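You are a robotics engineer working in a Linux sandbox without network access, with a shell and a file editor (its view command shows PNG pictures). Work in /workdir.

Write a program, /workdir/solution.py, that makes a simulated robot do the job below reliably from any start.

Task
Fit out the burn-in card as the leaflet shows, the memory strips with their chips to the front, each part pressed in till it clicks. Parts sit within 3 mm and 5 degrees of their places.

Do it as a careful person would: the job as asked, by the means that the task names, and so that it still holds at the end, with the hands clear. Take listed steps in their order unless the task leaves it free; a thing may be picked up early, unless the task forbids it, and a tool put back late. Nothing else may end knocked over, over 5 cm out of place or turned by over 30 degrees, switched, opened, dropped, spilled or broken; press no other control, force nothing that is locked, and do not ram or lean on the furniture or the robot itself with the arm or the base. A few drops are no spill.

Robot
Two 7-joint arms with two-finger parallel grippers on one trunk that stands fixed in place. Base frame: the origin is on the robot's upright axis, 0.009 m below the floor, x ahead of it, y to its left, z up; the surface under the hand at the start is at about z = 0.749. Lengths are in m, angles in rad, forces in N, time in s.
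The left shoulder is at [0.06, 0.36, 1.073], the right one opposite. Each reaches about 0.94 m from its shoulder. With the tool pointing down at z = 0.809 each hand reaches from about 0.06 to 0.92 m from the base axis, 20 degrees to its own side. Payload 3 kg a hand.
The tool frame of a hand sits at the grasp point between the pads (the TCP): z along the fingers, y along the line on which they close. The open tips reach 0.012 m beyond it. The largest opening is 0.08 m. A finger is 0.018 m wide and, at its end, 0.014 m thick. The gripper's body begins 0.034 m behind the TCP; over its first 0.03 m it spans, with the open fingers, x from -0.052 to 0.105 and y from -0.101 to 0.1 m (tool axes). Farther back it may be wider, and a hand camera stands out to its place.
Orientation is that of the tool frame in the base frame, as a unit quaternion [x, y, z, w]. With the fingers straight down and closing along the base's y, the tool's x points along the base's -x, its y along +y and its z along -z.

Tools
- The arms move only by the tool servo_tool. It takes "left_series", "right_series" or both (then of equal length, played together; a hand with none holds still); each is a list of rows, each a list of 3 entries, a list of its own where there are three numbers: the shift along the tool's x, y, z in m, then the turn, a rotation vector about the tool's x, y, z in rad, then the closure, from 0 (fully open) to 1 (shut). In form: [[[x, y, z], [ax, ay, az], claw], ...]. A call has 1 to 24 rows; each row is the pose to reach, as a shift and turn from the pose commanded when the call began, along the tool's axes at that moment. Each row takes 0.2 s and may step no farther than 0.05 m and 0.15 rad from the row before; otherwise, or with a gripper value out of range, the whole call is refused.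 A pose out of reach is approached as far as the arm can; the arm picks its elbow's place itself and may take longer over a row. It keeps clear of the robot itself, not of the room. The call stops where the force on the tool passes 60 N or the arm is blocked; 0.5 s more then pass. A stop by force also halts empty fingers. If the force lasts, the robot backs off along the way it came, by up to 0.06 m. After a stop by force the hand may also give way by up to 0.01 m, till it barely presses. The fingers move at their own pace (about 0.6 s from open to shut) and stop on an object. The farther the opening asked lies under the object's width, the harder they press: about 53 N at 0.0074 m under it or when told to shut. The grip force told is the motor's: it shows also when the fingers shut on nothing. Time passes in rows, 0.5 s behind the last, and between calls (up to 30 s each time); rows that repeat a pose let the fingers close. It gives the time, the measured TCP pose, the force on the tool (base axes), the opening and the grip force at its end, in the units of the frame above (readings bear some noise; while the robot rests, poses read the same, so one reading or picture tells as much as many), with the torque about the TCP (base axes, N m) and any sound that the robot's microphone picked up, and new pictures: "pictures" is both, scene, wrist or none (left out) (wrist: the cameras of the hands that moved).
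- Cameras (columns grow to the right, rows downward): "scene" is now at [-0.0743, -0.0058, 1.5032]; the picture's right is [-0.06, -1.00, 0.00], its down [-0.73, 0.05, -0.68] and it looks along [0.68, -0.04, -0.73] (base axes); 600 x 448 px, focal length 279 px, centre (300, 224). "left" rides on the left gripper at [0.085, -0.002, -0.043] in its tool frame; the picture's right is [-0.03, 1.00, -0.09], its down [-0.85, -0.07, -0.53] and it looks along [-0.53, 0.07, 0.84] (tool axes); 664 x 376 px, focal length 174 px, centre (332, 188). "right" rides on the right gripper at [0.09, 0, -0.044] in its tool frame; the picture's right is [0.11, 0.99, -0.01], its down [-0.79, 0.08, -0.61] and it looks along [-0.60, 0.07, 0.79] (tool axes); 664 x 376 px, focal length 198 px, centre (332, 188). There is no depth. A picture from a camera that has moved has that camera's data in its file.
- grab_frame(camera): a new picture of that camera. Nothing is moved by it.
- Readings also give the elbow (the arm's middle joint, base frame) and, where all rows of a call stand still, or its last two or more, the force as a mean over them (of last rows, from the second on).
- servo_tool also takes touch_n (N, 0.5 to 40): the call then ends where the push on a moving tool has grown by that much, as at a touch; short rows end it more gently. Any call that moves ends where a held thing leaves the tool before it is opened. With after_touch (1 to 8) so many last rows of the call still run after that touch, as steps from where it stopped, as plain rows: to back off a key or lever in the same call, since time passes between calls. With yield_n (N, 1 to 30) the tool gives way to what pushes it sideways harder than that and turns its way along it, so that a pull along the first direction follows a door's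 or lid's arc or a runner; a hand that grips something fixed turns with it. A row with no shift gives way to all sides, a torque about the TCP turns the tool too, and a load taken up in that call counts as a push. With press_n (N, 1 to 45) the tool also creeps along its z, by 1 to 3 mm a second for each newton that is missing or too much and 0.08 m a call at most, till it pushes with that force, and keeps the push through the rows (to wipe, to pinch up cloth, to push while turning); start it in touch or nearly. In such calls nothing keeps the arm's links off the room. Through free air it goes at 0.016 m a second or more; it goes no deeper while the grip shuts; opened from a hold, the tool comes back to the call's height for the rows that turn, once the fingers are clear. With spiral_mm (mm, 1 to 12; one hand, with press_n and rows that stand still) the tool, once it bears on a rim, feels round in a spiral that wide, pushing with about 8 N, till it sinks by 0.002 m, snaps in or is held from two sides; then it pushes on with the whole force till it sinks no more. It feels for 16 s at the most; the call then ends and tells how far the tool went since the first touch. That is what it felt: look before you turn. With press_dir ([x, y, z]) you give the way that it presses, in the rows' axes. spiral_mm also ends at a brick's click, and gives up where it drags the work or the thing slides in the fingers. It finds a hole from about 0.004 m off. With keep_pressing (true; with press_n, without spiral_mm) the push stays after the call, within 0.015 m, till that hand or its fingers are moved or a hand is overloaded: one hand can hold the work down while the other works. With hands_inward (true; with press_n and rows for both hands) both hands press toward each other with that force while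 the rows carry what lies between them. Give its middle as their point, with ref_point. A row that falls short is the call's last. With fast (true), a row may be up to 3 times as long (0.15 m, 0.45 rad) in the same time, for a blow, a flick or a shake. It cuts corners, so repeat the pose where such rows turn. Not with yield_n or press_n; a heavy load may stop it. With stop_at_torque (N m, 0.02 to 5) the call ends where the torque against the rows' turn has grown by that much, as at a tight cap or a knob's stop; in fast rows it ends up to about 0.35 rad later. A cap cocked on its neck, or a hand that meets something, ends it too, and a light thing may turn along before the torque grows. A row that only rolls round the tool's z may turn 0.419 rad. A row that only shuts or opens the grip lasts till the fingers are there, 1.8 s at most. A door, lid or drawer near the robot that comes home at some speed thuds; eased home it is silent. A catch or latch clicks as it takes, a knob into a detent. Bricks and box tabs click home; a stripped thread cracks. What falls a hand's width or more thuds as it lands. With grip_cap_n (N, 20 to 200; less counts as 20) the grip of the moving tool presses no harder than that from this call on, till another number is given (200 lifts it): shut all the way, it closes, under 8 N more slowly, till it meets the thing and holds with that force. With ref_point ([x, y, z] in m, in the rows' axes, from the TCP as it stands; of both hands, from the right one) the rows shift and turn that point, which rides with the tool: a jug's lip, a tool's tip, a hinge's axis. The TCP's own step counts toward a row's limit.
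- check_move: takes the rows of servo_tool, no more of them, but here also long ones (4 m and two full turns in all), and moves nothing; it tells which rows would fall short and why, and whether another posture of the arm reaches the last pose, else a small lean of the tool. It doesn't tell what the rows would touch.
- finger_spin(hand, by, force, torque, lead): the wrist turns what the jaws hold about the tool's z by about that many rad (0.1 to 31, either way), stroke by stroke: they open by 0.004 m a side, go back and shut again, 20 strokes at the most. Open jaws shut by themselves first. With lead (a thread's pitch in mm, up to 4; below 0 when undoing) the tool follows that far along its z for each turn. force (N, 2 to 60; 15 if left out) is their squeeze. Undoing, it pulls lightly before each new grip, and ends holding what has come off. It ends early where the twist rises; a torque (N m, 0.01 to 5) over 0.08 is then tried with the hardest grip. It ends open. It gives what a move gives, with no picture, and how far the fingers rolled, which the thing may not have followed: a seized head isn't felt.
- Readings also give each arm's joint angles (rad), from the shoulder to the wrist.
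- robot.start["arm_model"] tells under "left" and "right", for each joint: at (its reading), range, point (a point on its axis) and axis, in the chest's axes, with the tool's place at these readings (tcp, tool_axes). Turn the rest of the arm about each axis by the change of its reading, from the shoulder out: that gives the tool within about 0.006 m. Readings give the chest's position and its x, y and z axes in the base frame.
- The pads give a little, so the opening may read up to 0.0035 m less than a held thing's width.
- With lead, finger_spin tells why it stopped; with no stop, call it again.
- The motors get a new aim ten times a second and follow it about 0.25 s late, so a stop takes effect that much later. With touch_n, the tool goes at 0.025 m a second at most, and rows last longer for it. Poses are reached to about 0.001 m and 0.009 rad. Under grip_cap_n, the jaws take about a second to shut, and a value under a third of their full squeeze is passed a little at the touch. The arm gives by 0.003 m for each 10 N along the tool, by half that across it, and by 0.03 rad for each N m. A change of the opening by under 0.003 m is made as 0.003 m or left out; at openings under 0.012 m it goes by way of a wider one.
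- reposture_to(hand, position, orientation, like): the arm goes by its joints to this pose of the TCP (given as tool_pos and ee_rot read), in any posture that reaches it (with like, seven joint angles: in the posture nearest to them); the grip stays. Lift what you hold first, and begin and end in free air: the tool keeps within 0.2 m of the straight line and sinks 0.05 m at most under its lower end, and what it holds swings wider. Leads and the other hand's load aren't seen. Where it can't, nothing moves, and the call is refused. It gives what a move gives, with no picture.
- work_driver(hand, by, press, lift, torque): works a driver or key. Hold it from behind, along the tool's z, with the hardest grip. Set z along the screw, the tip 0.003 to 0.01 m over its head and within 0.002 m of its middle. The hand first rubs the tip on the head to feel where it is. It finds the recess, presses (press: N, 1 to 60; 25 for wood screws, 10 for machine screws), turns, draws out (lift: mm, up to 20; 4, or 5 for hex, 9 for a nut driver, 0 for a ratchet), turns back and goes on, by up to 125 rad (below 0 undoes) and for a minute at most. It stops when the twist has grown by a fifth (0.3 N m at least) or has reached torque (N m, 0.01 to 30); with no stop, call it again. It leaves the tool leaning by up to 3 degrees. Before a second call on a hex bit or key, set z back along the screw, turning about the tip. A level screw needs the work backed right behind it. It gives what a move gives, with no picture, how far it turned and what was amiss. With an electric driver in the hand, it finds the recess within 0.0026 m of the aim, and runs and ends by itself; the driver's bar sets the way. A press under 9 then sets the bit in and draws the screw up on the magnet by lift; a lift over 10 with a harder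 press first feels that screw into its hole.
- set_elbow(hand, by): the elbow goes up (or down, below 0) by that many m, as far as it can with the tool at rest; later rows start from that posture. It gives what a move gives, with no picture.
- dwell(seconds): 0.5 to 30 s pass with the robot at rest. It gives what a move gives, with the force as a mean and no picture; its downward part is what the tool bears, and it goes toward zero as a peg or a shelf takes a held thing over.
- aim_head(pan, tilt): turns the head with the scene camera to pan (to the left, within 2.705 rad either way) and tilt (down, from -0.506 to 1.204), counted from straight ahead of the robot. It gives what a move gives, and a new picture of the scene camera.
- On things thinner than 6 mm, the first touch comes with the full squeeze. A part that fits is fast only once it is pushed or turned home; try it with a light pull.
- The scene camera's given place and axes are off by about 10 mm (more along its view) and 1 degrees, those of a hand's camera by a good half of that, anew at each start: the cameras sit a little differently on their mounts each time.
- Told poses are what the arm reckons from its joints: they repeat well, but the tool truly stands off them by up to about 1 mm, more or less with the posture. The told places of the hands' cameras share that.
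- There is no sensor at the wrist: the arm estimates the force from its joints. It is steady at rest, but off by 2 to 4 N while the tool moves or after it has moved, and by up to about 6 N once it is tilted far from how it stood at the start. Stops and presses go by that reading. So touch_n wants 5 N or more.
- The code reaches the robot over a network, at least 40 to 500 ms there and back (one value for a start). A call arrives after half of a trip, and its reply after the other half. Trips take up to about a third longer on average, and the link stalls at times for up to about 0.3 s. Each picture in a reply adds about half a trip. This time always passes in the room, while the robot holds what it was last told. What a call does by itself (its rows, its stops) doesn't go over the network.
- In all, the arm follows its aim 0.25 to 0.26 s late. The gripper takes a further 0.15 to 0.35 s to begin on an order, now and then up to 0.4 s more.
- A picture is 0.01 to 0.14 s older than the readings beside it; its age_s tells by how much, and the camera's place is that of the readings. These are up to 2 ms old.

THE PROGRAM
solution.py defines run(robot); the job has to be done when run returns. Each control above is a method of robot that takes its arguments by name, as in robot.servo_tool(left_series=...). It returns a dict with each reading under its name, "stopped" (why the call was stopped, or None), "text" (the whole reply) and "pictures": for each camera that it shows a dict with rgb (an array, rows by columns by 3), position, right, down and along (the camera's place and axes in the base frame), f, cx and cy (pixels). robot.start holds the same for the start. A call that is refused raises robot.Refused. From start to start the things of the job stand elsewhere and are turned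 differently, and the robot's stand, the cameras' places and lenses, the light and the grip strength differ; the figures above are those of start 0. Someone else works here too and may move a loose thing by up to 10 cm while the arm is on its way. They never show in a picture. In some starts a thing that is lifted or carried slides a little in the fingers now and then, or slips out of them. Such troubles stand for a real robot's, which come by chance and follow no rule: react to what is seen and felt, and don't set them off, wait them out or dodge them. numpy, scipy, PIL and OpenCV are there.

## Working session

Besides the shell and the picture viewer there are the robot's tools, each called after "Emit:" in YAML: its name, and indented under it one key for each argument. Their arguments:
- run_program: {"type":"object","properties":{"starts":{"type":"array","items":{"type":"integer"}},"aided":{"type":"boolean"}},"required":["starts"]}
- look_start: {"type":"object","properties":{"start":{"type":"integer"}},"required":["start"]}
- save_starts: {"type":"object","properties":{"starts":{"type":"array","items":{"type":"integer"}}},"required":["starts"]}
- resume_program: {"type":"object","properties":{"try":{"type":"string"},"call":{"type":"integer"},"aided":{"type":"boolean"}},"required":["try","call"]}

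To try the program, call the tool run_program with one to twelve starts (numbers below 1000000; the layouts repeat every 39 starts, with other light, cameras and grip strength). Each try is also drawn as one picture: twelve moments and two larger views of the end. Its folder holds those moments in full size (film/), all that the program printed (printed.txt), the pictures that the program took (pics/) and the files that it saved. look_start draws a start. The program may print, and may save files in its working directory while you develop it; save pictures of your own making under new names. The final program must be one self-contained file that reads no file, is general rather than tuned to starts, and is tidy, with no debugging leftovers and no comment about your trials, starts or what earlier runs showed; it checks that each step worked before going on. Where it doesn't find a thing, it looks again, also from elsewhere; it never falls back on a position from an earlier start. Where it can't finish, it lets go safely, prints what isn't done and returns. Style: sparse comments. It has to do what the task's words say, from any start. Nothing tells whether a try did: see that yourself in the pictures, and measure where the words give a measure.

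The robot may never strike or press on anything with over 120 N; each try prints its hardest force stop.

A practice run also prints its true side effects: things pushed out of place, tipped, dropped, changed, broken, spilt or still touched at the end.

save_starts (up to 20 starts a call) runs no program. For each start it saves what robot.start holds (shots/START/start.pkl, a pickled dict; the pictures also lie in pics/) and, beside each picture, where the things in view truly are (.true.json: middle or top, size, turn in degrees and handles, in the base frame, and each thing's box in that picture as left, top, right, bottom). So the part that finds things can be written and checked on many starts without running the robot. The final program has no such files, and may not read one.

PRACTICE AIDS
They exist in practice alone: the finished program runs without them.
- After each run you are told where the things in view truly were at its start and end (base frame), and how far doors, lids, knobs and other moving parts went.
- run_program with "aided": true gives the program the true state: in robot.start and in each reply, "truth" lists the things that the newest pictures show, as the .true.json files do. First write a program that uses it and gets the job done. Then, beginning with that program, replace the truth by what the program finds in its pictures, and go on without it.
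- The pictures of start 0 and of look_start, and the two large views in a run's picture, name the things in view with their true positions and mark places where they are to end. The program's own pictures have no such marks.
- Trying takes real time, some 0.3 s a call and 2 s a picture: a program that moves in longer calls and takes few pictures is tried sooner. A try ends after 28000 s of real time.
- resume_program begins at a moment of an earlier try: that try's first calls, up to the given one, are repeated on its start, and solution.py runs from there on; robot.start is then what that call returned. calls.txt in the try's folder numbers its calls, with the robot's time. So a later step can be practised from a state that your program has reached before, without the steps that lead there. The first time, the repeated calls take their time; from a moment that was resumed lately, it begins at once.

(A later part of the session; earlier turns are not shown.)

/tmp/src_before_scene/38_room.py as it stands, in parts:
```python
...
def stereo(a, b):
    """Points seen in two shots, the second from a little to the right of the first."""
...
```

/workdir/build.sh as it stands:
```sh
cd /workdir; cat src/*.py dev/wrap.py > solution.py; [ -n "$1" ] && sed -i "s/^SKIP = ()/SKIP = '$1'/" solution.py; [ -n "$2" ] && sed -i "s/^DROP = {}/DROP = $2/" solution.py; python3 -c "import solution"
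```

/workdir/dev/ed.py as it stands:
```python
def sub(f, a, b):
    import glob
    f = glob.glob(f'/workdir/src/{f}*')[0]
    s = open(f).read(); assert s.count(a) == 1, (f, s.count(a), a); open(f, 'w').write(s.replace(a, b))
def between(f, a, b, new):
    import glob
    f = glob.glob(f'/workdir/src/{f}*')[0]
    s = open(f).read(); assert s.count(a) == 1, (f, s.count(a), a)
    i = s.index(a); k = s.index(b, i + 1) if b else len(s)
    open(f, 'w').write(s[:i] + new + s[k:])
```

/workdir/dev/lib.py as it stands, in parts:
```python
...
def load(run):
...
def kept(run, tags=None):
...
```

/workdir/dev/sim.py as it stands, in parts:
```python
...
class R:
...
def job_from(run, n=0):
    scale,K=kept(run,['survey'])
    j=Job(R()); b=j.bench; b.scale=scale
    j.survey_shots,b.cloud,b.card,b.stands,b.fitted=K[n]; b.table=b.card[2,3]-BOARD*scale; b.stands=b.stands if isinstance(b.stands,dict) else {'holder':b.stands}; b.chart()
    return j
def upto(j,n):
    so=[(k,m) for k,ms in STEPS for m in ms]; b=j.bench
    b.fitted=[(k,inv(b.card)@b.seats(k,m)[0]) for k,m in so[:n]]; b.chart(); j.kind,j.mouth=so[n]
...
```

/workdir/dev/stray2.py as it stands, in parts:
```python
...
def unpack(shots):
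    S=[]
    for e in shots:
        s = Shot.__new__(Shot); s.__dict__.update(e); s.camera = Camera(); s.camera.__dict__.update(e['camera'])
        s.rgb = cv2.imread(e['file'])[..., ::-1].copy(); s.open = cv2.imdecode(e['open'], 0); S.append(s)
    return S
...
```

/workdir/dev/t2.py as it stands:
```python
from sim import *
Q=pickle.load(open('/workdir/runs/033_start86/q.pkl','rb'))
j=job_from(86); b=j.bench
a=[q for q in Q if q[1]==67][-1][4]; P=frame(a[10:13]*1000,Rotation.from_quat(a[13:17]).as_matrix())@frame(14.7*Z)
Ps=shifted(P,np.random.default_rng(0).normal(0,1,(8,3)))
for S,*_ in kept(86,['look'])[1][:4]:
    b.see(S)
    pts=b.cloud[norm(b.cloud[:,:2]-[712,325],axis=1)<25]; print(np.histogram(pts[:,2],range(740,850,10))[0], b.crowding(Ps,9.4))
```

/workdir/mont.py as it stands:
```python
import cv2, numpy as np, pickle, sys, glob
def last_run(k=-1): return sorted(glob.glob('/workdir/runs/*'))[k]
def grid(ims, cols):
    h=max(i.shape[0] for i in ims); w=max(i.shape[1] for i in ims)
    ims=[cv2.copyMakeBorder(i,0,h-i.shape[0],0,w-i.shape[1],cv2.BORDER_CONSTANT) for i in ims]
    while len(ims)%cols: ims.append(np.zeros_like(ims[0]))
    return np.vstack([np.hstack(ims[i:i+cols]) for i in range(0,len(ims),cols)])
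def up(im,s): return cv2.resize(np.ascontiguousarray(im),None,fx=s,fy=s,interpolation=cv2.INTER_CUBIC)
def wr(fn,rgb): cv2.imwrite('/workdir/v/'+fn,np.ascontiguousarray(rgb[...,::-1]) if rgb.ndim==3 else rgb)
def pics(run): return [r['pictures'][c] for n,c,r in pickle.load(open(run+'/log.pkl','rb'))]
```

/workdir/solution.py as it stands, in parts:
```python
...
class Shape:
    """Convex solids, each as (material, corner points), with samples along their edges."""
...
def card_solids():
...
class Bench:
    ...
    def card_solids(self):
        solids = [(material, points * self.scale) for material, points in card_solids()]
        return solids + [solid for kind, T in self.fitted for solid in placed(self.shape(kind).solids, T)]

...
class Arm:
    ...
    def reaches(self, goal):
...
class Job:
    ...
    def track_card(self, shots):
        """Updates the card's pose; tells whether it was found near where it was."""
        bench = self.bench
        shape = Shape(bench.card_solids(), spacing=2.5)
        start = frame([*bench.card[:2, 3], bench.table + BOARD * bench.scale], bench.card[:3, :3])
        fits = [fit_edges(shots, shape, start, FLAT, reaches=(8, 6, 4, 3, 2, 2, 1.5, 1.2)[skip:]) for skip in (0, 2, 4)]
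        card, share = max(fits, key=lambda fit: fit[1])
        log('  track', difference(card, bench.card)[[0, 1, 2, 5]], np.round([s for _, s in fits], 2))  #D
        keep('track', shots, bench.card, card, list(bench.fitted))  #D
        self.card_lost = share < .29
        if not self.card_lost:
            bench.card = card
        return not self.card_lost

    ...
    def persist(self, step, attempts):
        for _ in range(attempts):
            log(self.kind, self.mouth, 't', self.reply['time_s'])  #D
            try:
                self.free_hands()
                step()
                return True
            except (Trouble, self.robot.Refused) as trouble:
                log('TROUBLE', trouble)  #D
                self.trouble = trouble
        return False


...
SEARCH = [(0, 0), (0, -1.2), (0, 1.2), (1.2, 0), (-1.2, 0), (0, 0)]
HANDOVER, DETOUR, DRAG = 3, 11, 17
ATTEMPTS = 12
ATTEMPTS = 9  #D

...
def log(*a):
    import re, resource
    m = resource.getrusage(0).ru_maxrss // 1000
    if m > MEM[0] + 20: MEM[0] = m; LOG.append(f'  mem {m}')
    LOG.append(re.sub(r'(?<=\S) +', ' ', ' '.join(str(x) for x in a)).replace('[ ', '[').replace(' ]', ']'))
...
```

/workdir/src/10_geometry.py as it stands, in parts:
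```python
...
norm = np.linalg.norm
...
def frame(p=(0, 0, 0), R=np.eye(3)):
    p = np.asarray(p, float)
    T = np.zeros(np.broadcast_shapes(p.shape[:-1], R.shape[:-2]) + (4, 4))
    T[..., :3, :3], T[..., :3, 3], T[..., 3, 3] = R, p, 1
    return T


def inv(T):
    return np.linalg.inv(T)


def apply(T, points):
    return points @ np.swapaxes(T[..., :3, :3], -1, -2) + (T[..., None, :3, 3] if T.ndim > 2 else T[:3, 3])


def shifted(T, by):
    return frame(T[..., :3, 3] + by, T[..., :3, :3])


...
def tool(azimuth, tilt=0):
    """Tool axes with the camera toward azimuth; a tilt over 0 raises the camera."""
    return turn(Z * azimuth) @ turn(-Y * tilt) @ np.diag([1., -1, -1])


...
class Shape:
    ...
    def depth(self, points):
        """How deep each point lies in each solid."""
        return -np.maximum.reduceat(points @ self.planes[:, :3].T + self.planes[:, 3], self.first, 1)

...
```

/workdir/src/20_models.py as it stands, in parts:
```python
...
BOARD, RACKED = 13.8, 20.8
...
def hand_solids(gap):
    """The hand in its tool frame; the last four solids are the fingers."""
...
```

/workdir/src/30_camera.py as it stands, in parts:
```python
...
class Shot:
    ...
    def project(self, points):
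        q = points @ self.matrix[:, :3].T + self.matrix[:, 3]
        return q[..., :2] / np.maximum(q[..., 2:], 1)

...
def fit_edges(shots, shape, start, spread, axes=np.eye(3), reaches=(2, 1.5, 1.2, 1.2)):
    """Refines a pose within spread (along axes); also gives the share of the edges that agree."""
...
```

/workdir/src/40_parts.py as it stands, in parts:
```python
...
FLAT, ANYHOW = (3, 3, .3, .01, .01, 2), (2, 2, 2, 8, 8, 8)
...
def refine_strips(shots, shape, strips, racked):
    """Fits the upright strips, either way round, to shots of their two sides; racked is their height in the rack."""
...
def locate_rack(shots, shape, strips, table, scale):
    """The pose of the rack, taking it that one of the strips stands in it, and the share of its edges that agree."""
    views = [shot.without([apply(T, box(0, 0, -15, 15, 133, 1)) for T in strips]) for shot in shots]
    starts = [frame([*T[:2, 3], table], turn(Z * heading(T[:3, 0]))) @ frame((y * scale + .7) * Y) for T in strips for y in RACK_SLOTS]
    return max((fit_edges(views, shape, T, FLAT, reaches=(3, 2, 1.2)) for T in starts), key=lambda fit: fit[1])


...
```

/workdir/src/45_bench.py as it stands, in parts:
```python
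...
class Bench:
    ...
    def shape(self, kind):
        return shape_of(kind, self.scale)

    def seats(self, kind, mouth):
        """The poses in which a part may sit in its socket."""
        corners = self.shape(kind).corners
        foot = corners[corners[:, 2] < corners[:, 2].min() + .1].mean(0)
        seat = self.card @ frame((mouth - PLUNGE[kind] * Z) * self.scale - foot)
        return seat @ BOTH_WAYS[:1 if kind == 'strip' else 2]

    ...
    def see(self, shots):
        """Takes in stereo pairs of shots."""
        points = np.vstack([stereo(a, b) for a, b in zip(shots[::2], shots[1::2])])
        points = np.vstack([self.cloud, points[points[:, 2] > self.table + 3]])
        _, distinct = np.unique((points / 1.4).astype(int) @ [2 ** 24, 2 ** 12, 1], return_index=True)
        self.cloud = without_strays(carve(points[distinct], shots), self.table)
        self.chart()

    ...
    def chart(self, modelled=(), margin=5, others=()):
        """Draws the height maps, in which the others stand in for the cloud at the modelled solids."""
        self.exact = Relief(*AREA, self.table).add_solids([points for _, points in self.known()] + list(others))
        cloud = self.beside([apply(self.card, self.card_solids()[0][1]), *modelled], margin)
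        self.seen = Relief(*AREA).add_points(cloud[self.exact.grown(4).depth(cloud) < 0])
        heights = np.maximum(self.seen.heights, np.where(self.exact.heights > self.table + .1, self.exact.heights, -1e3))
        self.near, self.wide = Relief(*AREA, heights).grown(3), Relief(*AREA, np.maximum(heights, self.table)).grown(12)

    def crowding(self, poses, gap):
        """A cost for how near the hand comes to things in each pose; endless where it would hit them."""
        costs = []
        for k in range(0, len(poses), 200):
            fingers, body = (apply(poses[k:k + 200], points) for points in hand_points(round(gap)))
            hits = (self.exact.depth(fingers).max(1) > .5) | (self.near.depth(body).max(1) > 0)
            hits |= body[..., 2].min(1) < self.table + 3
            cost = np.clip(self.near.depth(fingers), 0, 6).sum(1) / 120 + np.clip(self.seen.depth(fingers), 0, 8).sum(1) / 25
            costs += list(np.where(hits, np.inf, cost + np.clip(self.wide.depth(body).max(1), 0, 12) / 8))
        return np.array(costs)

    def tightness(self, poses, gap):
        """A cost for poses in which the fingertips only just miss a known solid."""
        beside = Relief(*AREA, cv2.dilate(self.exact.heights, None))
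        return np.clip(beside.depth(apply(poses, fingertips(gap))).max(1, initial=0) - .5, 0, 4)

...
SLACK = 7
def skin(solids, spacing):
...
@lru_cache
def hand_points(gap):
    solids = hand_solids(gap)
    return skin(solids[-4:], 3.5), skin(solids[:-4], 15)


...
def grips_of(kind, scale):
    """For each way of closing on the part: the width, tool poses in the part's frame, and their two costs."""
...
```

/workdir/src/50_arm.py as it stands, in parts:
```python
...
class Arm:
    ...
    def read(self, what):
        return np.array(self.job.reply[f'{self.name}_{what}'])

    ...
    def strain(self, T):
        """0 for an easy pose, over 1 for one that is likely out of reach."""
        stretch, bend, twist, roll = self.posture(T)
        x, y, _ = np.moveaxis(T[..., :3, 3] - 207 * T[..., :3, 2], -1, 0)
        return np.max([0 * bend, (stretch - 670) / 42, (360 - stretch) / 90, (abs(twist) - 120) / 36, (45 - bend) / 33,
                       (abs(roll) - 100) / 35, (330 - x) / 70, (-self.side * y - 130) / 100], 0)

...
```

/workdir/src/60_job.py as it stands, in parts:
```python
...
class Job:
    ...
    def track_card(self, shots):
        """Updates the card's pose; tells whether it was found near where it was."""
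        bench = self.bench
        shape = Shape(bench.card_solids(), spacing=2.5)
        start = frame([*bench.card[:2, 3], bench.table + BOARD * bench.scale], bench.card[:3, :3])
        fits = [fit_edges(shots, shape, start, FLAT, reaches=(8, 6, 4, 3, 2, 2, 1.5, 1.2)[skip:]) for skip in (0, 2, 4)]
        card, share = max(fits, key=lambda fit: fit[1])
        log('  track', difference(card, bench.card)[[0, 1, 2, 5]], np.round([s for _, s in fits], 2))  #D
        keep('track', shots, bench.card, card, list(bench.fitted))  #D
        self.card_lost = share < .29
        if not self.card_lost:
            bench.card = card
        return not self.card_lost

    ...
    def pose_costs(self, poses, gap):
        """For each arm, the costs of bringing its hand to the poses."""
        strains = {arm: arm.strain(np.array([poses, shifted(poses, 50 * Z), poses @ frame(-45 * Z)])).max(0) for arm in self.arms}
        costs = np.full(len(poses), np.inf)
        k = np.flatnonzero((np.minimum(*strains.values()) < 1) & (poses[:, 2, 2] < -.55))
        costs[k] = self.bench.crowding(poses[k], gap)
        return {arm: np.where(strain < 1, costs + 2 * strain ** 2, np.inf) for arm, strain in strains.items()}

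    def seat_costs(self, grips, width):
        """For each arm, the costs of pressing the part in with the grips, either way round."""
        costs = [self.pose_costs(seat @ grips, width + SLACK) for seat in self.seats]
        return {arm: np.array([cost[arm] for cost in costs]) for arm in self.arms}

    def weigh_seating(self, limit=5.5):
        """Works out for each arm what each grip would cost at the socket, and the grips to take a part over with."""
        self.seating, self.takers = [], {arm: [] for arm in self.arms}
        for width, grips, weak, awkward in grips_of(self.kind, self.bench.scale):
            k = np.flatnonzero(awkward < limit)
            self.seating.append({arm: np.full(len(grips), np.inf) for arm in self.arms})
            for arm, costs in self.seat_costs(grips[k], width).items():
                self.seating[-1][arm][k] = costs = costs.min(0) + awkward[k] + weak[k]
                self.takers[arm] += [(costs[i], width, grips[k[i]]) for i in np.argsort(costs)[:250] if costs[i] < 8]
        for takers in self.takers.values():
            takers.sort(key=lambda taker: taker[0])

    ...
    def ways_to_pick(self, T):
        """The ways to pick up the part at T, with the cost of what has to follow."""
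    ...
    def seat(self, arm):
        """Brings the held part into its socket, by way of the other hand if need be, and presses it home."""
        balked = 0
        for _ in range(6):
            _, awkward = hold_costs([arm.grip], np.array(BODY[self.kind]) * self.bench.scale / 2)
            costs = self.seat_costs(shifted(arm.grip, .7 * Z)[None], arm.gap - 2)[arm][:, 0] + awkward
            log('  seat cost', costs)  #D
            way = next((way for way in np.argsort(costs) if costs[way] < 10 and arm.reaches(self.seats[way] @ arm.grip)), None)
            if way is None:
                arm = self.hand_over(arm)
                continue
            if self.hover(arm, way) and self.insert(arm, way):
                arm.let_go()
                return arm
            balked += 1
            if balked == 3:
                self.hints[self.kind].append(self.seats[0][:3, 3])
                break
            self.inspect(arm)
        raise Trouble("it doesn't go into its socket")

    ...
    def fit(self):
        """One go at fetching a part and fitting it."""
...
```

```bash
cd /workdir/dev && cat > e1.py <<'EOF'
from ed import *
between('45', '        costs = []\n        for k in range(0, len(poses), 200):', '    def tightness(', '''        costs = []
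        for chunk in np.split(poses, range(200, len(poses), 200)):
            fingers, body = (apply(chunk, points) for points in hand_points(round(gap)))
            hits = (self.exact.depth(fingers).max(1) > .5) | (self.near.depth(body).max(1) > 0)
            hits |= body[..., 2].min(1) < self.table + 3
            closeness = np.clip(self.wide.depth(body).max(1), 0, 12)
            k = np.flatnonzero(~hits & (closeness > 8))
            hits[k] = self.near.depth(apply(chunk[k], hand_points(0, 6)[1])).max(1) > 0
            cost = np.clip(self.near.depth(fingers), 0, 6).sum(1) / 120 + np.clip(self.seen.depth(fingers), 0, 8).sum(1) / 25
            costs += list(np.where(hits, np.inf, cost + closeness / 8))
        return np.array(costs)

''')
sub('45', '''def hand_points(gap):
    solids = hand_solids(gap)
    return skin(solids[-4:], 3.5), skin(solids[:-4], 15)''', '''def hand_points(gap, spacing=15):
    """Samples of the fingers and, that far apart, of the rest of the hand."""
    solids = hand_solids(gap)
    return skin(solids[-4:], 3.5), skin(solids[:-4], spacing)''')
sub('60', '''        card, share = max(fits, key=lambda fit: fit[1])
''', '''        for shift in sorted(itertools.product(range(-15, 16, 5), range(-15, 16, 5), [0]), key=norm):
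            card, share = max(fits, key=lambda fit: fit[1])
            if share < .29:
                fits.append(fit_edges(shots, shape, shifted(start, shift), FLAT, reaches=(8, 6, 4, 3, 2, 1.5, 1.2)))
''')
EOF
python3 e1.py; python3 t2.py; cat > t3.py <<'EOF'
from sim import *
j=job_from(80); b=j.bench
S,b.card,_,b.fitted=kept(80,['track'])[1][0]
t=time.time(); print(j.track_card(S), time.time()-t, len(hand_points(0,6)[1]), b.crowding(np.zeros((0,4,4)),5))
import lib
for n in (3,4,5,6,8,9,10,11):
    upto(j,n); t=time.time(); j.weigh_seating(); t=time.time(); j.weigh_seating(); print(j.kind,[(len(v),round(v[0][0],2)) for v in j.takers.values()],round(time.time()-t,1),end=' | ')
    hp=lib.hand_points; lib.hand_points=lambda g,s=15:hp(g); t=time.time(); j.weigh_seating(); print([(len(v),round(v[0][0],2)) for v in j.takers.values()],round(time.time()-t,1)); lib.hand_points=hp
EOF
python3 t3.py | sed 's/np.float64//g'
```

```text
[645 365 103  80  69  51 188 339  70   0] [inf inf inf inf inf inf inf inf]
[1016  606  261  180  143  142  206  390   64    0] [inf inf inf inf inf inf inf inf]
[1285  722  337  261  186  193  238  426   69    0] [inf inf inf inf inf inf inf inf]
[1478  810  396  303  211  224  255  445   68    0] [inf inf inf inf inf inf inf inf]
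  track [-5.9  -0.75  0.02 -0.39] [0.15 0.2  0.17 0.16 0.51]
True 0.3033933639526367 3469 []
strip [(250, (0.94)), (250, (0.84))] 0.1 | [(250, (0.94)), (250, (0.84))] 0.1
relay [(500, (0.63)), (300, (2.89))] 0.2 | [(500, (0.63)), (300, (2.89))] 0.2
fuse [(500, (1.17)), (394, (2.52))] 0.1 | [(500, (1.17)), (398, (2.52))] 0.1
fuse [(500, (1.23)), (486, (2.08))] 0.1 | [(500, (1.23)), (490, (2.08))] 0.1
flash [(500, (0.81)), (500, (0.76))] 0.1 | [(500, (0.81)), (500, (0.76))] 0.1
sink [(500, (1.09)), (500, (0.91))] 0.2 | [(500, (1.09)), (500, (0.91))] 0.2
link [(500, (1.1)), (500, (0.99))] 0.2 | [(500, (1.1)), (500, (0.99))] 0.2
link [(250, (1.1)), (250, (0.94))] 0.2 | [(250, (1.1)), (250, (0.94))] 0.2
```

```bash
cd /workdir/dev && cat > e1.py <<'EOF'
from ed import *
between('60', '        for shift in sorted(itertools.product(range(-15', "        log('  track'", '''        if all(share < .29 for _, share in fits):
            for shift in itertools.product(range(-30, 31, 6), range(-30, 31, 6), [0]):
                card, share = fit_edges(shots, shape, shifted(start, shift), FLAT, reaches=reaches)
                fits.append((card, share - .08))
        card, share = max(fits, key=lambda fit: fit[1])
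''')
sub('60', '''        fits = [fit_edges(shots, shape, start, FLAT, reaches=(8, 6, 4, 3, 2, 2, 1.5, 1.2)[skip:]) for skip in (0, 2, 4)]
''', '''        fits = [fit_edges(shots, shape, start, FLAT, reaches=reaches[skip:]) for skip in (0, 2, 4)]
''')
sub('60', '''        shape = Shape(bench.card_solids(), spacing=2.5)
''', '''        shape, reaches = Shape(bench.card_solids(), spacing=2.5), (8, 6, 4, 3, 2, 2, 1.5, 1.2)
''')
sub('60', "np.round([s for _, s in fits], 2))  #D", "np.round([s for _, s in fits[:3]] + [share], 2))  #D")
sub('60', '''            except (Trouble, self.robot.Refused) as trouble:
                log('TROUBLE', trouble)  #D
''', '''            except (Trouble, self.robot.Refused, *DEGENERATE_FITS) as trouble:
                log('TROUBLE', trouble)  #D
                if not isinstance(trouble, Trouble): log('CRASH', traceback.format_exc()[-900:])  #D
''')
sub('60', '''HANDOVER, DETOUR, DRAG = 3, 11, 17
''', '''HANDOVER, DETOUR, DRAG = 3, 11, 17
DEGENERATE_FITS = ValueError, IndexError, cv2.error
''')
EOF
python3 e1.py; python3 t3.py | head -2; cd ..; bash build.sh; grep -n "^SKIP\|^DROP =" solution.py
```

```text
  track [-5.89 -0.75  0.04 -0.39] [0.15 0.2  0.17 0.43]
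True 9.024158716201782 3469 []
2136:SKIP = ()
2137:DROP = {}
```

Emit:
run_program:
  starts: [20,21,22,23]

```text
start 20: the program ran to its end; ended at 2058 s after 1247 calls; force stops 0; side effects: none; picture: runs/034_start20/film.png
truly, at the start (base frame, m): memory strip middle [0.776, 0.18, 0.764], turned -16.0 degrees; memory strip middle [0.77, 0.158, 0.764], turned -16.0 degrees; memory strip middle [0.763, 0.136, 0.764], turned -16.0 degrees; memory strip middle [0.757, 0.114, 0.764], turned -16.0 degrees; flash carrier middle [0.617, -0.279, 0.759], turned -72.0 degrees; flash carrier middle [0.834, -0.041, 0.754], turned 97.0 degrees; heat sink middle [0.564, -0.279, 0.757], turned 62.0 degrees; orange relay middle [0.806, -0.319, 0.751], turned 11.0 degrees; blade fuse middle [0.577, -0.148, 0.745], turned -5.0 degrees; blade fuse middle [0.526, -0.227, 0.745], turned -111.0 degrees; bias link middle [0.552, -0.029, 0.747], turned -15.0 degrees; bias link middle [0.745, -0.33, 0.753], turned 3.0 degrees; scorched contact block middle [0.598, -0.404, 0.757], turned -54.0 degrees; cube sensor middle [0.706, 0.274, 0.76], turned -102.0 degrees; plug holder middle [0.671, -0.283, 0.751], turned -86.0 degrees; spare part pad middle [0.598, -0.404, 0.746]
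truly, at the end (base frame, m): memory strip middle [0.76, -0.01, 0.773], turned -82.0 degrees; memory strip middle [0.737, -0.013, 0.773], turned -83.0 degrees; memory strip middle [0.69, -0.019, 0.773], turned -83.0 degrees; memory strip middle [0.713, -0.016, 0.773], turned -82.0 degrees; flash carrier middle [0.639, 0.026, 0.769], turned -83.0 degrees; flash carrier middle [0.645, -0.021, 0.769], turned -83.0 degrees; heat sink middle [0.652, -0.068, 0.769], turned 98.0 degrees; orange relay middle [0.765, -0.11, 0.772], turned 98.0 degrees; blade fuse middle [0.729, -0.114, 0.767], turned 98.0 degrees; blade fuse middle [0.704, -0.118, 0.767], turned 97.0 degrees; bias link middle [0.647, -0.12, 0.77], turned -82.0 degrees; bias link middle [0.674, -0.116, 0.77], turned 97.0 degrees; socket thumb nut middle [0.548, -0.53, 0.802], turned -142.0 degrees; socket thumb nut middle [0.493, -0.575, 0.802], turned -142.0 degrees; pressure plate middle [0.521, -0.552, 0.791], turned -142.0 degrees; guide frame middle [0.521, -0.552, 0.778], turned -142.0 degrees
fitted 12 calls 1247 pics 336 mem 586 cpu 202 ["it wasn't found where a hand can take it", 'it has to be laid in the open first', 'it was moved', "it wasn't found where a hand can take it"]

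start 21: the program ran to its end; ended at 2037 s after 1020 calls; force stops 0; side effects: none; picture: runs/034_start21/film.png
truly, at the start (base frame, m): memory strip middle [0.782, 0.217, 0.763], turned 138.0 degrees; memory strip middle [0.767, 0.2, 0.763], turned 138.0 degrees; memory strip middle [0.752, 0.183, 0.763], turned 138.0 degrees; memory strip middle [0.736, 0.166, 0.763], turned 138.0 degrees; flash carrier middle [0.827, -0.073, 0.753], turned -30.0 degrees; flash carrier middle [0.84, -0.203, 0.753], turned -114.0 degrees; heat sink middle [0.553, -0.052, 0.753], turned 123.0 degrees; orange relay middle [0.698, -0.309, 0.75], turned -95.0 degrees; blade fuse middle [0.792, -0.268, 0.745], turned 38.0 degrees; blade fuse middle [0.584, -0.181, 0.75], turned 26.0 degrees; bias link middle [0.574, 0.028, 0.747], turned -6.0 degrees; bias link middle [0.688, -0.242, 0.753], turned -149.0 degrees; cube sensor middle [0.69, 0.322, 0.76], turned -97.0 degrees; plug holder middle [0.643, -0.198, 0.75], turned -99.0 degrees; round sensor middle [0.697, 0.374, 0.764], turned -97.0 degrees; scorched contact block middle [0.621, -0.35, 0.756], turned -97.0 degrees
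truly, at the end (base frame, m): memory strip middle [0.764, -0.007, 0.772], turned -113.0 degrees; memory strip middle [0.72, 0.012, 0.772], turned -113.0 degrees; memory strip middle [0.742, 0.002, 0.772], turned -113.0 degrees; memory strip middle [0.785, -0.017, 0.772], turned -114.0 degrees; flash carrier middle [0.7, 0.077, 0.768], turned -113.0 degrees; flash carrier middle [0.681, 0.033, 0.768], turned -114.0 degrees; heat sink middle [0.662, -0.011, 0.768], turned 66.0 degrees; orange relay middle [0.737, -0.105, 0.771], turned 67.0 degrees; blade fuse middle [0.704, -0.09, 0.767], turned 66.0 degrees; blade fuse middle [0.68, -0.08, 0.767], turned 67.0 degrees; bias link middle [0.631, -0.052, 0.769], turned 67.0 degrees; bias link middle [0.656, -0.062, 0.77], turned 66.0 degrees; socket thumb nut middle [0.611, -0.48, 0.806], turned -78.0 degrees; socket thumb nut middle [0.627, -0.554, 0.806], turned -78.0 degrees; pressure plate middle [0.619, -0.517, 0.794], turned -78.0 degrees; guide frame middle [0.619, -0.517, 0.779], turned -78.0 degrees
fitted 12 calls 1020 pics 238 mem 606 cpu 126 ["it can't be fitted as it is held", "it can't be fitted as it is held"]

start 22: the program ran to its end; ended at 1765 s after 1052 calls; force stops 0; side effects: none; picture: runs/034_start22/film.png
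truly, at the start (base frame, m): memory strip middle [0.641, 0.265, 0.766], turned -159.0 degrees; memory strip middle [0.649, 0.244, 0.766], turned -159.0 degrees; memory strip middle [0.657, 0.222, 0.766], turned -159.0 degrees; memory strip middle [0.666, 0.201, 0.766], turned -159.0 degrees; flash carrier middle [0.734, 0.001, 0.756], turned 35.0 degrees; flash carrier middle [0.819, -0.18, 0.756], turned 10.0 degrees; heat sink middle [0.878, -0.176, 0.756], turned 49.0 degrees; orange relay middle [0.65, -0.295, 0.753], turned 147.0 degrees; blade fuse middle [0.783, -0.138, 0.748], turned -111.0 degrees; blade fuse middle [0.533, -0.138, 0.748], turned 118.0 degrees; bias link middle [0.636, -0.221, 0.756], turned 92.0 degrees; bias link middle [0.439, -0.151, 0.75], turned 28.0 degrees; cube sensor middle [0.506, 0.334, 0.763], turned -87.0 degrees; clamp thumb nut middle [0.563, 0.335, 0.761], turned -87.0 degrees; spacer sleeve middle [0.62, 0.339, 0.785], turned -87.0 degrees; round sensor middle [0.504, 0.384, 0.767], turned -87.0 degrees
truly, at the end (base frame, m): memory strip middle [0.603, 0.039, 0.776], turned -84.0 degrees; memory strip middle [0.627, 0.042, 0.775], turned -85.0 degrees; memory strip middle [0.674, 0.046, 0.775], turned -84.0 degrees; memory strip middle [0.651, 0.044, 0.775], turned -84.0 degrees; flash carrier middle [0.559, 0.039, 0.771], turned 96.0 degrees; flash carrier middle [0.554, 0.086, 0.771], turned 96.0 degrees; heat sink middle [0.563, -0.009, 0.771], turned 97.0 degrees; orange relay middle [0.676, -0.054, 0.775], turned 96.0 degrees; blade fuse middle [0.614, -0.06, 0.77], turned 96.0 degrees; blade fuse middle [0.639, -0.058, 0.77], turned 96.0 degrees; bias link middle [0.557, -0.06, 0.772], turned 96.0 degrees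; bias link middle [0.584, -0.058, 0.772], turned 96.0 degrees; socket thumb nut middle [0.571, -0.511, 0.806], turned -80.0 degrees; socket thumb nut middle [0.559, -0.44, 0.806], turned -80.0 degrees; pressure plate middle [0.565, -0.476, 0.795], turned -80.0 degrees; guide frame middle [0.565, -0.476, 0.781], turned -80.0 degrees
fitted 12 calls 1052 pics 255 mem 637 cpu 137 ['it has to be laid in the open first', 'it has to be laid in the open first', "it can't be fitted as it is held", "it can't be fitted as it is held"]

start 23: the program ran to its end; ended at 2107 s after 1305 calls; force stops 0; side effects: none; picture: runs/034_start23/film.png
truly, at the start (base frame, m): memory strip middle [0.636, 0.247, 0.757], turned 18.0 degrees; memory strip middle [0.643, 0.225, 0.757], turned 18.0 degrees; memory strip middle [0.65, 0.203, 0.757], turned 18.0 degrees; memory strip middle [0.657, 0.181, 0.757], turned 18.0 degrees; flash carrier middle [0.711, -0.127, 0.749], turned -176.0 degrees; flash carrier middle [0.854, -0.321, 0.747], turned -90.0 degrees; heat sink middle [0.611, -0.233, 0.747], turned -31.0 degrees; orange relay middle [0.539, -0.076, 0.744], turned 72.0 degrees; blade fuse middle [0.847, -0.054, 0.738], turned -139.0 degrees; blade fuse middle [0.825, -0.25, 0.738], turned -102.0 degrees; bias link middle [0.801, -0.318, 0.74], turned 146.0 degrees; bias link middle [0.598, -0.049, 0.74], turned 159.0 degrees; memory strip holder middle [0.646, 0.215, 0.744], turned -72.0 degrees; spacer sleeve middle [0.694, 0.328, 0.779], turned -78.0 degrees; clamp thumb nut middle [0.633, 0.314, 0.751], turned -78.0 degrees; cube sensor middle [0.574, 0.304, 0.754], turned -78.0 degrees
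truly, at the end (base frame, m): memory strip middle [0.689, 0.023, 0.766], turned -78.0 degrees; memory strip middle [0.713, 0.028, 0.766], turned -78.0 degrees; memory strip middle [0.736, 0.033, 0.767], turned -78.0 degrees; memory strip middle [0.759, 0.038, 0.767], turned -78.0 degrees; flash carrier middle [0.645, 0.018, 0.762], turned 101.0 degrees; flash carrier middle [0.635, 0.065, 0.762], turned 102.0 degrees; heat sink middle [0.655, -0.029, 0.762], turned 102.0 degrees; orange relay middle [0.771, -0.062, 0.765], turned -79.0 degrees; blade fuse middle [0.736, -0.07, 0.76], turned 102.0 degrees; blade fuse middle [0.71, -0.075, 0.76], turned -79.0 degrees; bias link middle [0.68, -0.076, 0.763], turned 102.0 degrees; bias link middle [0.654, -0.081, 0.763], turned -78.0 degrees; fixture plate middle [0.521, 0.525, 0.791], turned -32.0 degrees; round sensor middle [0.563, 0.356, 0.757], turned -78.0 degrees; clamp thumb nut middle [0.621, 0.371, 0.751], turned -78.0 degrees; clamp bar middle [0.674, 0.548, 0.745], turned -81.0 degrees
fitted 12 calls 1305 pics 324 mem 599 cpu 233 ['it was moved', 'it slipped out of the fingers', "it can't be made out in the fingers", 'something is in the way of the fingers', 'the fingers missed it', 'it has to be laid in the open first', 'it has to be laid in the open first', 'it has to be laid in the open first']
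```

```bash
cd /workdir; cat > dev/why.sh <<'EOF'
r=$(ls -d /workdir/runs/*_start$1 | tail -1); echo "== $r"
grep -v "push\|track\|^holder\|reposture\|   ->\|^  strip\|  change\|  taker\|  mem\|  rack\|^cal\|^card\|fitted off\|heard snap\|down False 0.0\|^None\|confirm.*0\.[5-9][0-9]*$" $r/log.txt | grep -B${2:-5} "^TROUBLE" | sed 's/\(\.[0-9]\)[0-9]*\( \|\]\)\(.*\]\)/\1\2\3/g; s/\.0\([],]\)/\1/g' | cut -c1-${3:-130}
EOF
bash dev/why.sh 20 6; bash dev/why.sh 21 7; bash dev/why.sh 22 6 | tail -16
```

```text
== /workdir/runs/034_start20
  touch (0, 0) [-0.4 0.2 5.2 -0.3 -0.2 0.1] [-0.4 -1.5 -2.1] 
  pressed True [-0.4 0.3 0.8 -0.2 0. 0.]
  fitted 
strip (-22, 20, 8.1) t 522.4
  no way 0 []
  locate [735.5 -12.7 780.02] 0.49 
TROUBLE it wasn't found where a hand can take it
--
relay (83, 60, 7.3) t 842.7
leads [([806, -321], 0.8), ([838, -38], 0.41), ([615, -281], 0.45), ([761, 262], 0.43), ([591, -401], 0.37), ([526, -228], 0.35)]
  locate [806.8 -321.25 750.97] 0.85 
  pick right 14.6 rough w 29 tilt 12 grip [-1.36 7.83 -2.96] 
  down True -3.0 [-1.5 -0.1 4.7]
  closed 29.3 28.1 49.8 [-1.5 -0.2 4.6]
TROUBLE it has to be laid in the open first
--
  pressed True [0. -0.2 0.6 0.6 -0.1 -0.1]
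  fitted 
fuse (83, -5, 7.8) t 1190.7
  locate [523.5 -225.79 745.41] 0.73 
  pick right 10.4 w 17 tilt 3 grip [0. -10. -10.] 
  confirm [0. 0. 0. 0.] 0.0
TROUBLE it was moved
--
  locate [519.6 -237.29 756.12] 0.0 
  locate [832.0 -53.97 755.75] 0.53 
  rather flash 0.86
  locate [828.6 -27.86 754.7] 0.41 
  locate [759.1 252.21 762.22] 0.33 
  locate [575.8 -139.49 759.25] 0.0 
TROUBLE it wasn't found where a hand can take it
== /workdir/runs/034_start21
  locate [832.1 -76.73 758.61] 0.27 
strip (-22, 70, 8.1) t 401.9
  pick left 12.5 w 2 tilt 10 grip [7.47 0. 15.23] 
  confirm [-0.6 -0.55 -0.01 -0.03] 0.43
  closed 2.3 1.7 34.6 [1.2 -1.5 -2.3]
  seat cost [inf]
  offers [None, None, None, None, None, None] 0
TROUBLE it can't be fitted as it is held
--
fuse (83, -5, 7.8) t 1223.8
  locate [585.1 -183.92 750.74] 0.74 
  pick right 12.8 w 17 tilt 17 grip [0. -12.82 -5.98] 
  down True -3.0 [-1.6 -1.5 6.8]
  closed 17.4 16.1 35.0 [-3. -3.6 6.9]
  seat cost [inf inf]
  offers [None, None, None, None, None, None] 0
TROUBLE it can't be fitted as it is held
  closed 31.9 26.2 25.9 [1.6 0.5 0.]
TROUBLE it has to be laid in the open first
sink (24, -52, 5.9) t 1324.8
  locate [427.4 -1.36 756.12] 0.85 
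  pick left 1.9 w 27 tilt 10 grip [0.96 0. 5.42] 
  closed 26.8 26.3 26.2 [0.8 0.2 0.6]
  seat cost [inf inf]
  offers [None, None, None, None, None, None] 0
TROUBLE it can't be fitted as it is held
sink (24, -52, 5.9) t 1385.3
  locate [427.6 -1.04 756.46] 0.83 
  pick left 2.8 w 27 tilt 10 grip [-0.96 0. 5.42] 
  closed 26.8 26.3 26.1 [1.4 -0.4 1.4]
  seat cost [inf inf]
  offers [None, None, None, None, None, None] 0
TROUBLE it can't be fitted as it is held
```

```bash
cd /workdir && grep -n "TROUBLE" runs/034_start2[012]/log.txt | cut -c6-60 | tr '\n' ' '; echo; f() { sed -n "$2,$3p" runs/034_start$1/log.txt | grep -v "push\|track\|reposture\|   ->\|mem\|heard\|change\|^leads\|down False 0.0" | cut -c1-110; echo; }; f 20 56 78; f 21 24 62
```

```text
034_start20/log.txt:74:TROUBLE it wasn't found where a  034_start20/log.txt:119:TROUBLE it has to be laid in th 034_start20/log.txt:179:TROUBLE it was moved 034_start20/log.txt:187:TROUBLE it wasn't found where a 034_start21/log.txt:43:TROUBLE it can't be fitted as it 034_start21/log.txt:176:TROUBLE it can't be fitted as i 034_start22/log.txt:167:TROUBLE it has to be laid in th 034_start22/log.txt:231:TROUBLE it has to be laid in th 034_start22/log.txt:242:TROUBLE it can't be fitted as i 034_start22/log.txt:251:TROUBLE it can't be fitted as i 
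  closed 2.3 1.4 50.6 [-0.1 -0.5 -0.1]
  seat cost [1.89]
  touch (0, 0) [-0.4 0.2 5.2 -0.3 -0.2 0.1] [-0.4 -1.5 -2.1] 
  pressed True [-0.4 0.3 0.8 -0.2 0. 0.]
  fitted 
strip (-22, 20, 8.1) t 522.4
  strip [-1.5 -2.7 0.2 -0. -0. 0.2] 0.52 
  strip [-4.5 2. 2.3 -0. -0. 0.4] 0.51 
  rack [763.33 148.72] 0.51
  no way 0 []
  locate [735.52 -12.7 780.02] 0.49 
TROUBLE it wasn't found where a hand can take it
strip (-22, 20, 8.1) t 585.0
holder [671.52 -282.44 744.48] 0.7 28

  locate [832.1 -76.73 758.61] 0.27 
strip (-22, 70, 8.1) t 401.9
  strip [0.2 0.1 0.4 -0. -0. 0.7] 0.59 
  strip [-0.5 -1.6 0.4 0. -0. -0.8] 0.61 
  strip [0.7 1.6 0.3 0. -0. -180.] 0.6 
  strip [-0.7 0.2 0.3 0. -0. 0.1] 0.56 
  rack [758.4 190.5] 0.65
  pick left 12.5 w 2 tilt 10 grip [7.47 0. 15.23] 
  confirm [-0.62 -0.55 -0.01 -0.03] 0.43
  closed 2.3 1.7 34.6 [1.2 -1.5 -2.3]
  seat cost [inf]
  offers [None, None, None, None, None, None] 0
TROUBLE it can't be fitted as it is held
strip (-22, 70, 8.1) t 487.0
  locate [511.03 89.93 743.73] 0.8 
  pick left 8.2 w 29 tilt 0 grip [-45. 11.2 0.] 
  confirm [0.27 0.36 0.21 -0.1] 0.74
  down True 0.0 [0.5 -1.9 -2.9]
  closed 28.7 28.7 17.6 [-0.4 -2.1 -1.3]
  seat cost [inf]
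  meeting [70. -60. 70.] [None, 3.9, None, None, 1.7, None] [3.42 0. 9.4] [-0.34 0. -0.94]
  offer left [0.4 1.4 -0.4 1.2 0.1 0.3] 0.78 
  taker 1.7 w 2 [3.42 0. 9.4] [-0.34 0. -0.94]
  closed 2.3 2.3 35.2 [-0.3 -2.1 0.5]
  seat cost [1.36]
  touch (0, 0) [0. 0.8 3. 0.2 0.1 0.5] [-1.2 4.3 5.5] 
```

```bash
cd /workdir/dev && cat >> sim.py <<'EOF'
def replay(run, line):
    from stray2 import unpack
    r=glob.glob(f'/workdir/runs/{run}')[0]
    scale,K=pickle.load(open(r+'/kept.pkl','rb'))
    files = sorted((f for f in glob.glob(r + '/pics/*.png') if not os.path.basename(f).startswith('000_')), key=lambda f: int(os.path.basename(f).split('_')[0]))
    un=lambda shots: unpack([dict(e,file=files[e['n']]) for e in shots])
    K=[k for k in K if k[3]<line]
    j=Job(R()); b=j.bench; b.scale=scale
    sv=[k for k in K if k[0]=='survey'][-1]
    b.cloud,b.card,b.stands,b.fitted=sv[2]; b.table=b.card[2,3]-BOARD*scale
    L=open(r+'/log.txt').read().split('\n')[:line]
    upto(j,sum(l.startswith('  fitted') for l in L))
    j.survey_shots=un(sv[1]); j.looks=[]
    for k in K:
        if k[0]=='look' and k[3]>=sv[3]:
            S=un(k[1]); b.see(S); j.looks+=S; j.place=k[2][1]
    return j
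def blame(j,lo,hi):
    b=j.bench; inside=lambda p:((p>lo)&(p<hi)).all(1); pts=b.cloud[inside(b.cloud)]
    print('blockers',len(pts),*( [pts.min(0).round(),pts.max(0).round()] if len(pts) else []))
    S=j.survey_shots+j.looks; out=[]
    for k,(a,c) in enumerate(zip(S[::2],S[1::2])):
        p=stereo(a,c); p=p[inside(p)]
        if len(p)>5:
            im=a.rgb.copy(); u,v=np.clip(a.project(p),0,[663,375]).astype(int).T; im[v,u]=(255,0,255); out.append((len(p),k,im))
    out.sort(key=lambda o:-o[0]); print([o[:2] for o in out],len(j.survey_shots)//2)
    return [o[2] for o in out]
EOF
cat > t2.py <<'EOF'
from sim import *
ims=[]
for run,line in (('034_start21',36),('034_start22',238),('034_start20',72)):
    j=replay(run,line); b=j.bench
    j.weigh_seating(); print([(len(v),v and round(v[0][0],2)) for v in j.takers.values()], j.seats[0][:3,3])
    c=j.seats[0][:3,3] if line!=72 else np.array([763,148,764])
    ims+=blame(j,c+[-110,-110,30],c+[110,110,300])[:1]
wr('a.png',grid(ims,2))
EOF
python3 t2.py
```

```text
[(185, np.float64(1.63)), (0, [])] [785.89 -16.85 771.97]
blockers 0
[(85, 7), (19, 13), (13, 17), (7, 24)] 11
[(500, np.float64(1.22)), (500, np.float64(1.14))] [562.32 -10.58 771.51]
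blockers 45 [596.  32. 802.] [658.  70. 810.]
[(239, 34), (36, 61), (28, 54), (25, 53)] 11
[(250, np.float64(0.7)), (250, np.float64(0.7))] [713.22 -16.02 772.47]
blockers 1705 [735.  46. 794.] [834. 258. 822.]
[(937, 31), (878, 26), (836, 30), (828, 24), (803, 29), (769, 25), (751, 23), (733, 27), (615, 28), (509, 33), (474, 9), (406, 15), (305, 21), (289, 7), (219, 12), (219, 18), (162, 5), (119, 8)] 11
```

View /workdir/v/a.png

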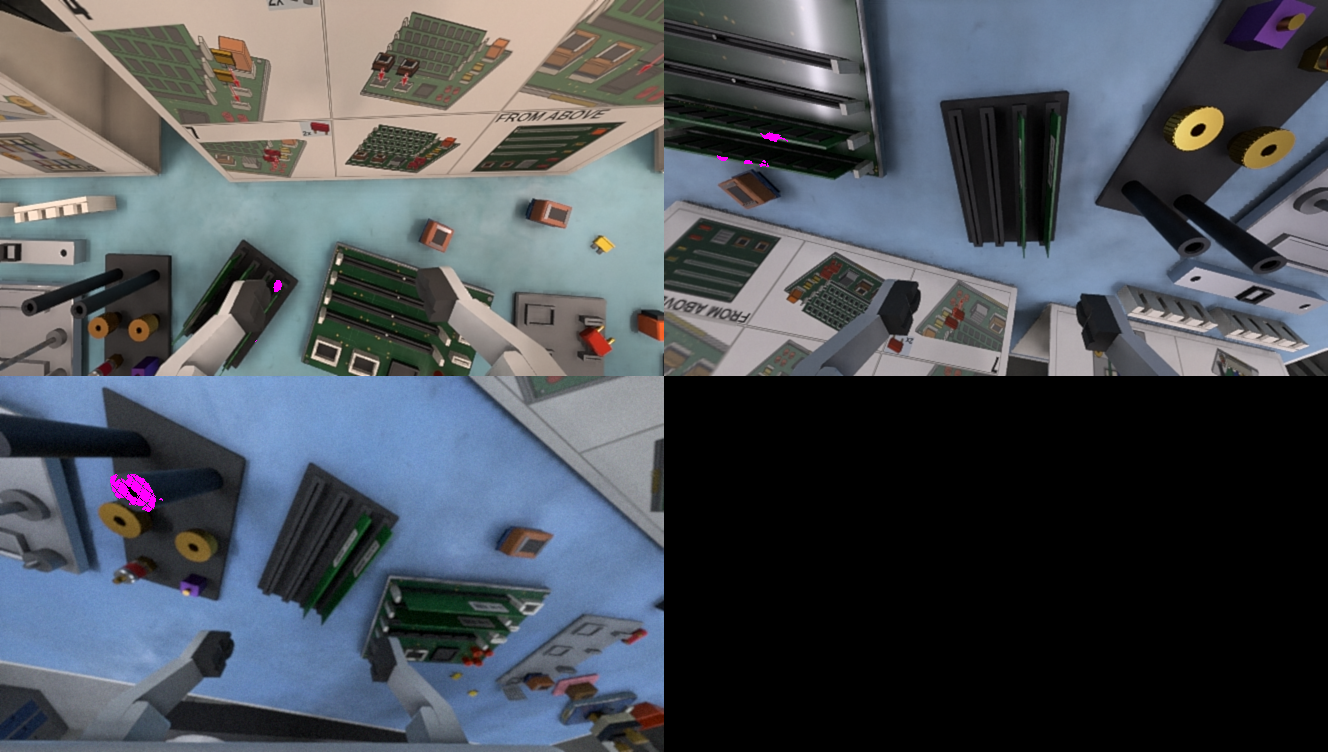

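```bash
cd /workdir/dev && sed -n 222,262p ../runs/034_start22/log.txt | grep -v "push\|reposture\|   ->\|mem\|heard\|change\|^leads\|down False 0.0" | cut -c1-110; cat > t2.py <<'EOF'
from sim import *
j=replay('034_start22',238); b=j.bench
j.weigh_seating()
for (w,G,weak,awk),seat in zip(grips_of('sink',b.scale),j.seating):
    for k in np.flatnonzero(norm(G[:,:3,3]-[.96,0,5.42],axis=1)<.1):
        print(w,G[k,:3,2],[seat[a][k] for a in j.arms],[c.T for c in j.seat_costs(shifted(G[k],.7*Z)[None],24.3).values()],j.arms[1].strain(j.seats@G[k]),b.crowding(j.seats@G[k],31))
EOF
python3 t2.py| sed 's/np.float64//g'
```

```text
  pressed True [-0.5 -0.7 0. -0.2 -0.2 0.1]
  fitted 
sink (24, -52, 5.9) t 1272.6
  locate [878.43 -176.09 755.92] 0.83 
  pick right 18.3 rough w 32 tilt 24 grip [-4.46 -0.95 10.23] 
  confirm [0.04 0.76 0.16 -0.67] 0.81
  closed 31.9 26.2 25.9 [1.6 0.5 0.]
TROUBLE it has to be laid in the open first
sink (24, -52, 5.9) t 1324.8
  locate [427.41 -1.36 756.12] 0.85 
  pick left 1.9 w 27 tilt 10 grip [0.96 0. 5.42] 
  confirm [0.61 0.07 0.07 0.54] 0.78
  closed 26.8 26.3 26.2 [0.8 0.2 0.6]
  seat cost [inf inf]
  offers [None, None, None, None, None, None] 0
TROUBLE it can't be fitted as it is held
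sink (24, -52, 5.9) t 1385.3
  locate [427.61 -1.04 756.46] 0.83 
  pick left 2.8 w 27 tilt 10 grip [-0.96 0. 5.42] 
  confirm [0.15 0.23 0.01 0.35] 0.74
  closed 26.8 26.3 26.1 [1.4 -0.4 1.4]
  seat cost [inf inf]
  offers [None, None, None, None, None, None] 0
TROUBLE it can't be fitted as it is held
sink (24, -52, 5.9) t 1449.1
  locate [426.13 -0.72 756.16] 0.8 
  pick right 3.7 w 27 tilt 10 grip [0. -1.74 9.85] 
  confirm [0.13 0.22 -0. -0.16] 0.94
  closed 26.8 26.1 26.0 [1.6 -1.4 -1.2]
  seat cost [3.62 2.43]
  track [-0.85 0.08 -0.16 -0.39] [0.66 0.66 0.65 0.66]
  track [-0.07 -0.11 0.3 -0.02] [0.62 0.63 0.63 0.63]
  touch (0, 0) [1.7 0.7 2.1 0.4 -0. -0.2] [-0.2 0.9 -0.6] 
26.837668488246344 [-0.17  0.   -0.98] [(inf), (inf)] [array([[inf, inf]]), array([[inf, inf]])] [0.05 1.16] [inf inf]
26.837668488246344 [-0.17  0.   -0.98] [(inf), (inf)] [array([[inf, inf]]), array([[inf, inf]])] [1.5  0.66] [inf inf]
```

```bash
cd /workdir/dev && cat > t2.py <<'EOF'
from sim import *
j=replay('034_start22',238); b=j.bench
for (w,G,weak,awk) in grips_of('sink',b.scale):
    for k in np.flatnonzero(norm(G[:,:3,3]-[.96,0,5.42],axis=1)<.1):
      for P in j.seats@G[k]:
        for gap in (34,31):
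            f,body=(apply(P,p) for p in hand_points(gap)); dense=apply(P,hand_points(0,6)[1])
            print(gap,[(round(float(d.max()),1),apply(inv(b.card),p[d.argmax()]).round(1)) for p,d in ((f,b.exact.depth(f)),(body,b.near.depth(body)),(dense,b.near.depth(dense)))])
      break
EOF
python3 t2.py| sed 's/np.float64//g'
```

```text
34 [(1.5, array([ 30.7, -66.8,   4.5])), (-18.7, array([26.2, 20.5, 52. ])), (-15.5, array([44.5, -5.7, 48.8]))]
31 [(1.5, array([ 30.7, -65.3,   4.5])), (-18.7, array([26.2, 20.5, 52. ])), (-15.5, array([44.5, -5.7, 48.8]))]
34 [(1.5, array([ 15.3, -32.8,   4.5])), (-18.6, array([19.3, 19. , 51.9])), (-15.0, array([-1.6, -7.2, 48.3]))]
31 [(1.5, array([ 15.3, -34.3,   4.5])), (-18.6, array([19.3, 19. , 51.9])), (-15.0, array([-1.6, -7.2, 48.3]))]
```

```bash
cd /workdir/dev && cat > e1.py <<'EOF'
from ed import *
between('60', '    def seat_costs(', '    def weigh_seating(', '''    def seat_costs(self, grips, gaps):
        """For each arm, the costs of pressing the part in with the grips, either way round."""
        costs = [[self.pose_costs(seat @ grips, gap) for gap in gaps] for seat in self.seats]
        return {arm: np.max([[cost[arm] for cost in row] for row in costs], 1) for arm in self.arms}

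''')
sub('60', 'self.seat_costs(grips[k], width)', 'self.seat_costs(grips[k], [width, width + SLACK])')
sub('60', 'self.seat_costs(shifted(arm.grip, .7 * Z)[None], arm.gap - 2)', 'self.seat_costs(shifted(arm.grip, .7 * Z)[None], [arm.gap + SLACK - 2])')
EOF
python3 e1.py; python3 t3.py | tail -8 | sed 's/np.float64//g; s/|.*//'; cat > t2.py <<'EOF'
from sim import *
j=replay('034_start20',72); b=j.bench; j.weigh_seating()
S,strips=kept(20,['strips'])[1][2]
fits=refine_strips(S,j.shape,strips,b.table+RACKED*b.scale); poses=[T for T,_ in fits]
b.stands['rack'],_=locate_rack(S,b.shape('rack'),poses,b.table,b.scale)
solids=[apply(T,j.shape.corners) for T in poses]
for T,solid in zip(poses,solids):
    b.chart(solids,12,[o for o in solids if o is not solid])
    W=j.ways_to_pick(T); print(T[:3,3],len(W),sorted(round(w.cost,1) for w in W)[:2])
    P=T@frame(10*Z,tool(180)); P=T@frame(10*Z,tool(0 if T[0,0]<0 else 180))
    f,body=(apply(P,p) for p in hand_points(9)); dense=apply(P,hand_points(0,6)[1])
    print([(round(float(d.max()),1),p[d.argmax()].round(1)) for p,d in ((f,b.exact.depth(f)),(body,b.near.depth(body)),(dense,b.near.depth(dense)))])
EOF
python3 t2.py| sed 's/np.float64//g'
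```

```text
strip [(250, (0.94)), (250, (0.84))] 0.1 
relay [(500, (0.63)), (298, (2.89))] 0.3 
fuse [(500, (1.17)), (366, (2.66))] 0.2 
fuse [(500, (1.24)), (438, (2.18))] 0.2 
flash [(500, (0.92)), (500, (0.87))] 0.3 
sink [(500, (1.13)), (500, (0.95))] 0.4 
link [(500, (1.12)), (500, (1.05))] 0.3 
link [(250, (1.16)), (250, (0.97))] 0.3 Traceback (most recent call last):
  File "/workdir/dev/t2.py", line 9, in <module>
    W=j.ways_to_pick(T); print(T[:3,3],len(W),sorted(round(w.cost,1) for w in W)[:2])
  File "/workdir/src/60_job.py", line 288, in ways_to_pick
    if DROP.get('drag') and self.bench.is_on_mat(self.shape, T) and DROPS.count(self.kind) < 1: DROPS.append(self.kind); ways = []  #D
       ^^^^
NameError: name 'DROP' is not defined
```

```bash
cd /workdir/dev && sed -i "/if DROP.get('drag')/d" ../src/60_job.py && python3 t2.py| sed 's/np.float64//g'; sed -n 76,92p ../runs/034_start20/log.txt | grep "strip\|pick\|rack" | cut -c1-100
```

```text
[761.75 133.5  763.52] 0 []
[(16.7, array([748.3, 117.9, 761.5])), (-6.8, array([817.8, 224.2, 823.5])), (0.8, array([810.9, 222.4, 815.9]))]
[758.13 115.5  763.57] 0 []
[(16.4, array([759.3, 134.3, 761.7])), (-17.4, array([732.9,  34.8, 807.6])), (-17.4, array([752.3,  52.4, 807.6]))]
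  strip [-1.1 -1.6 2.3 0. -0. -0.2] 0.5 
  strip [-1.5 0.5 4.3 0. -0. -0.2] 0.53 
  rack [766.95 147.59] 0.6
  pick left 6.7 w 2 tilt 0 grip [0. 0. 10.] 
  track [0.34 0.01 0.21 0.36] [0.41 0.42 0.42 0.42]
  track [0.15 0.02 -0.35 -0.02] [0.4 0.4 0.41 0.41]
```

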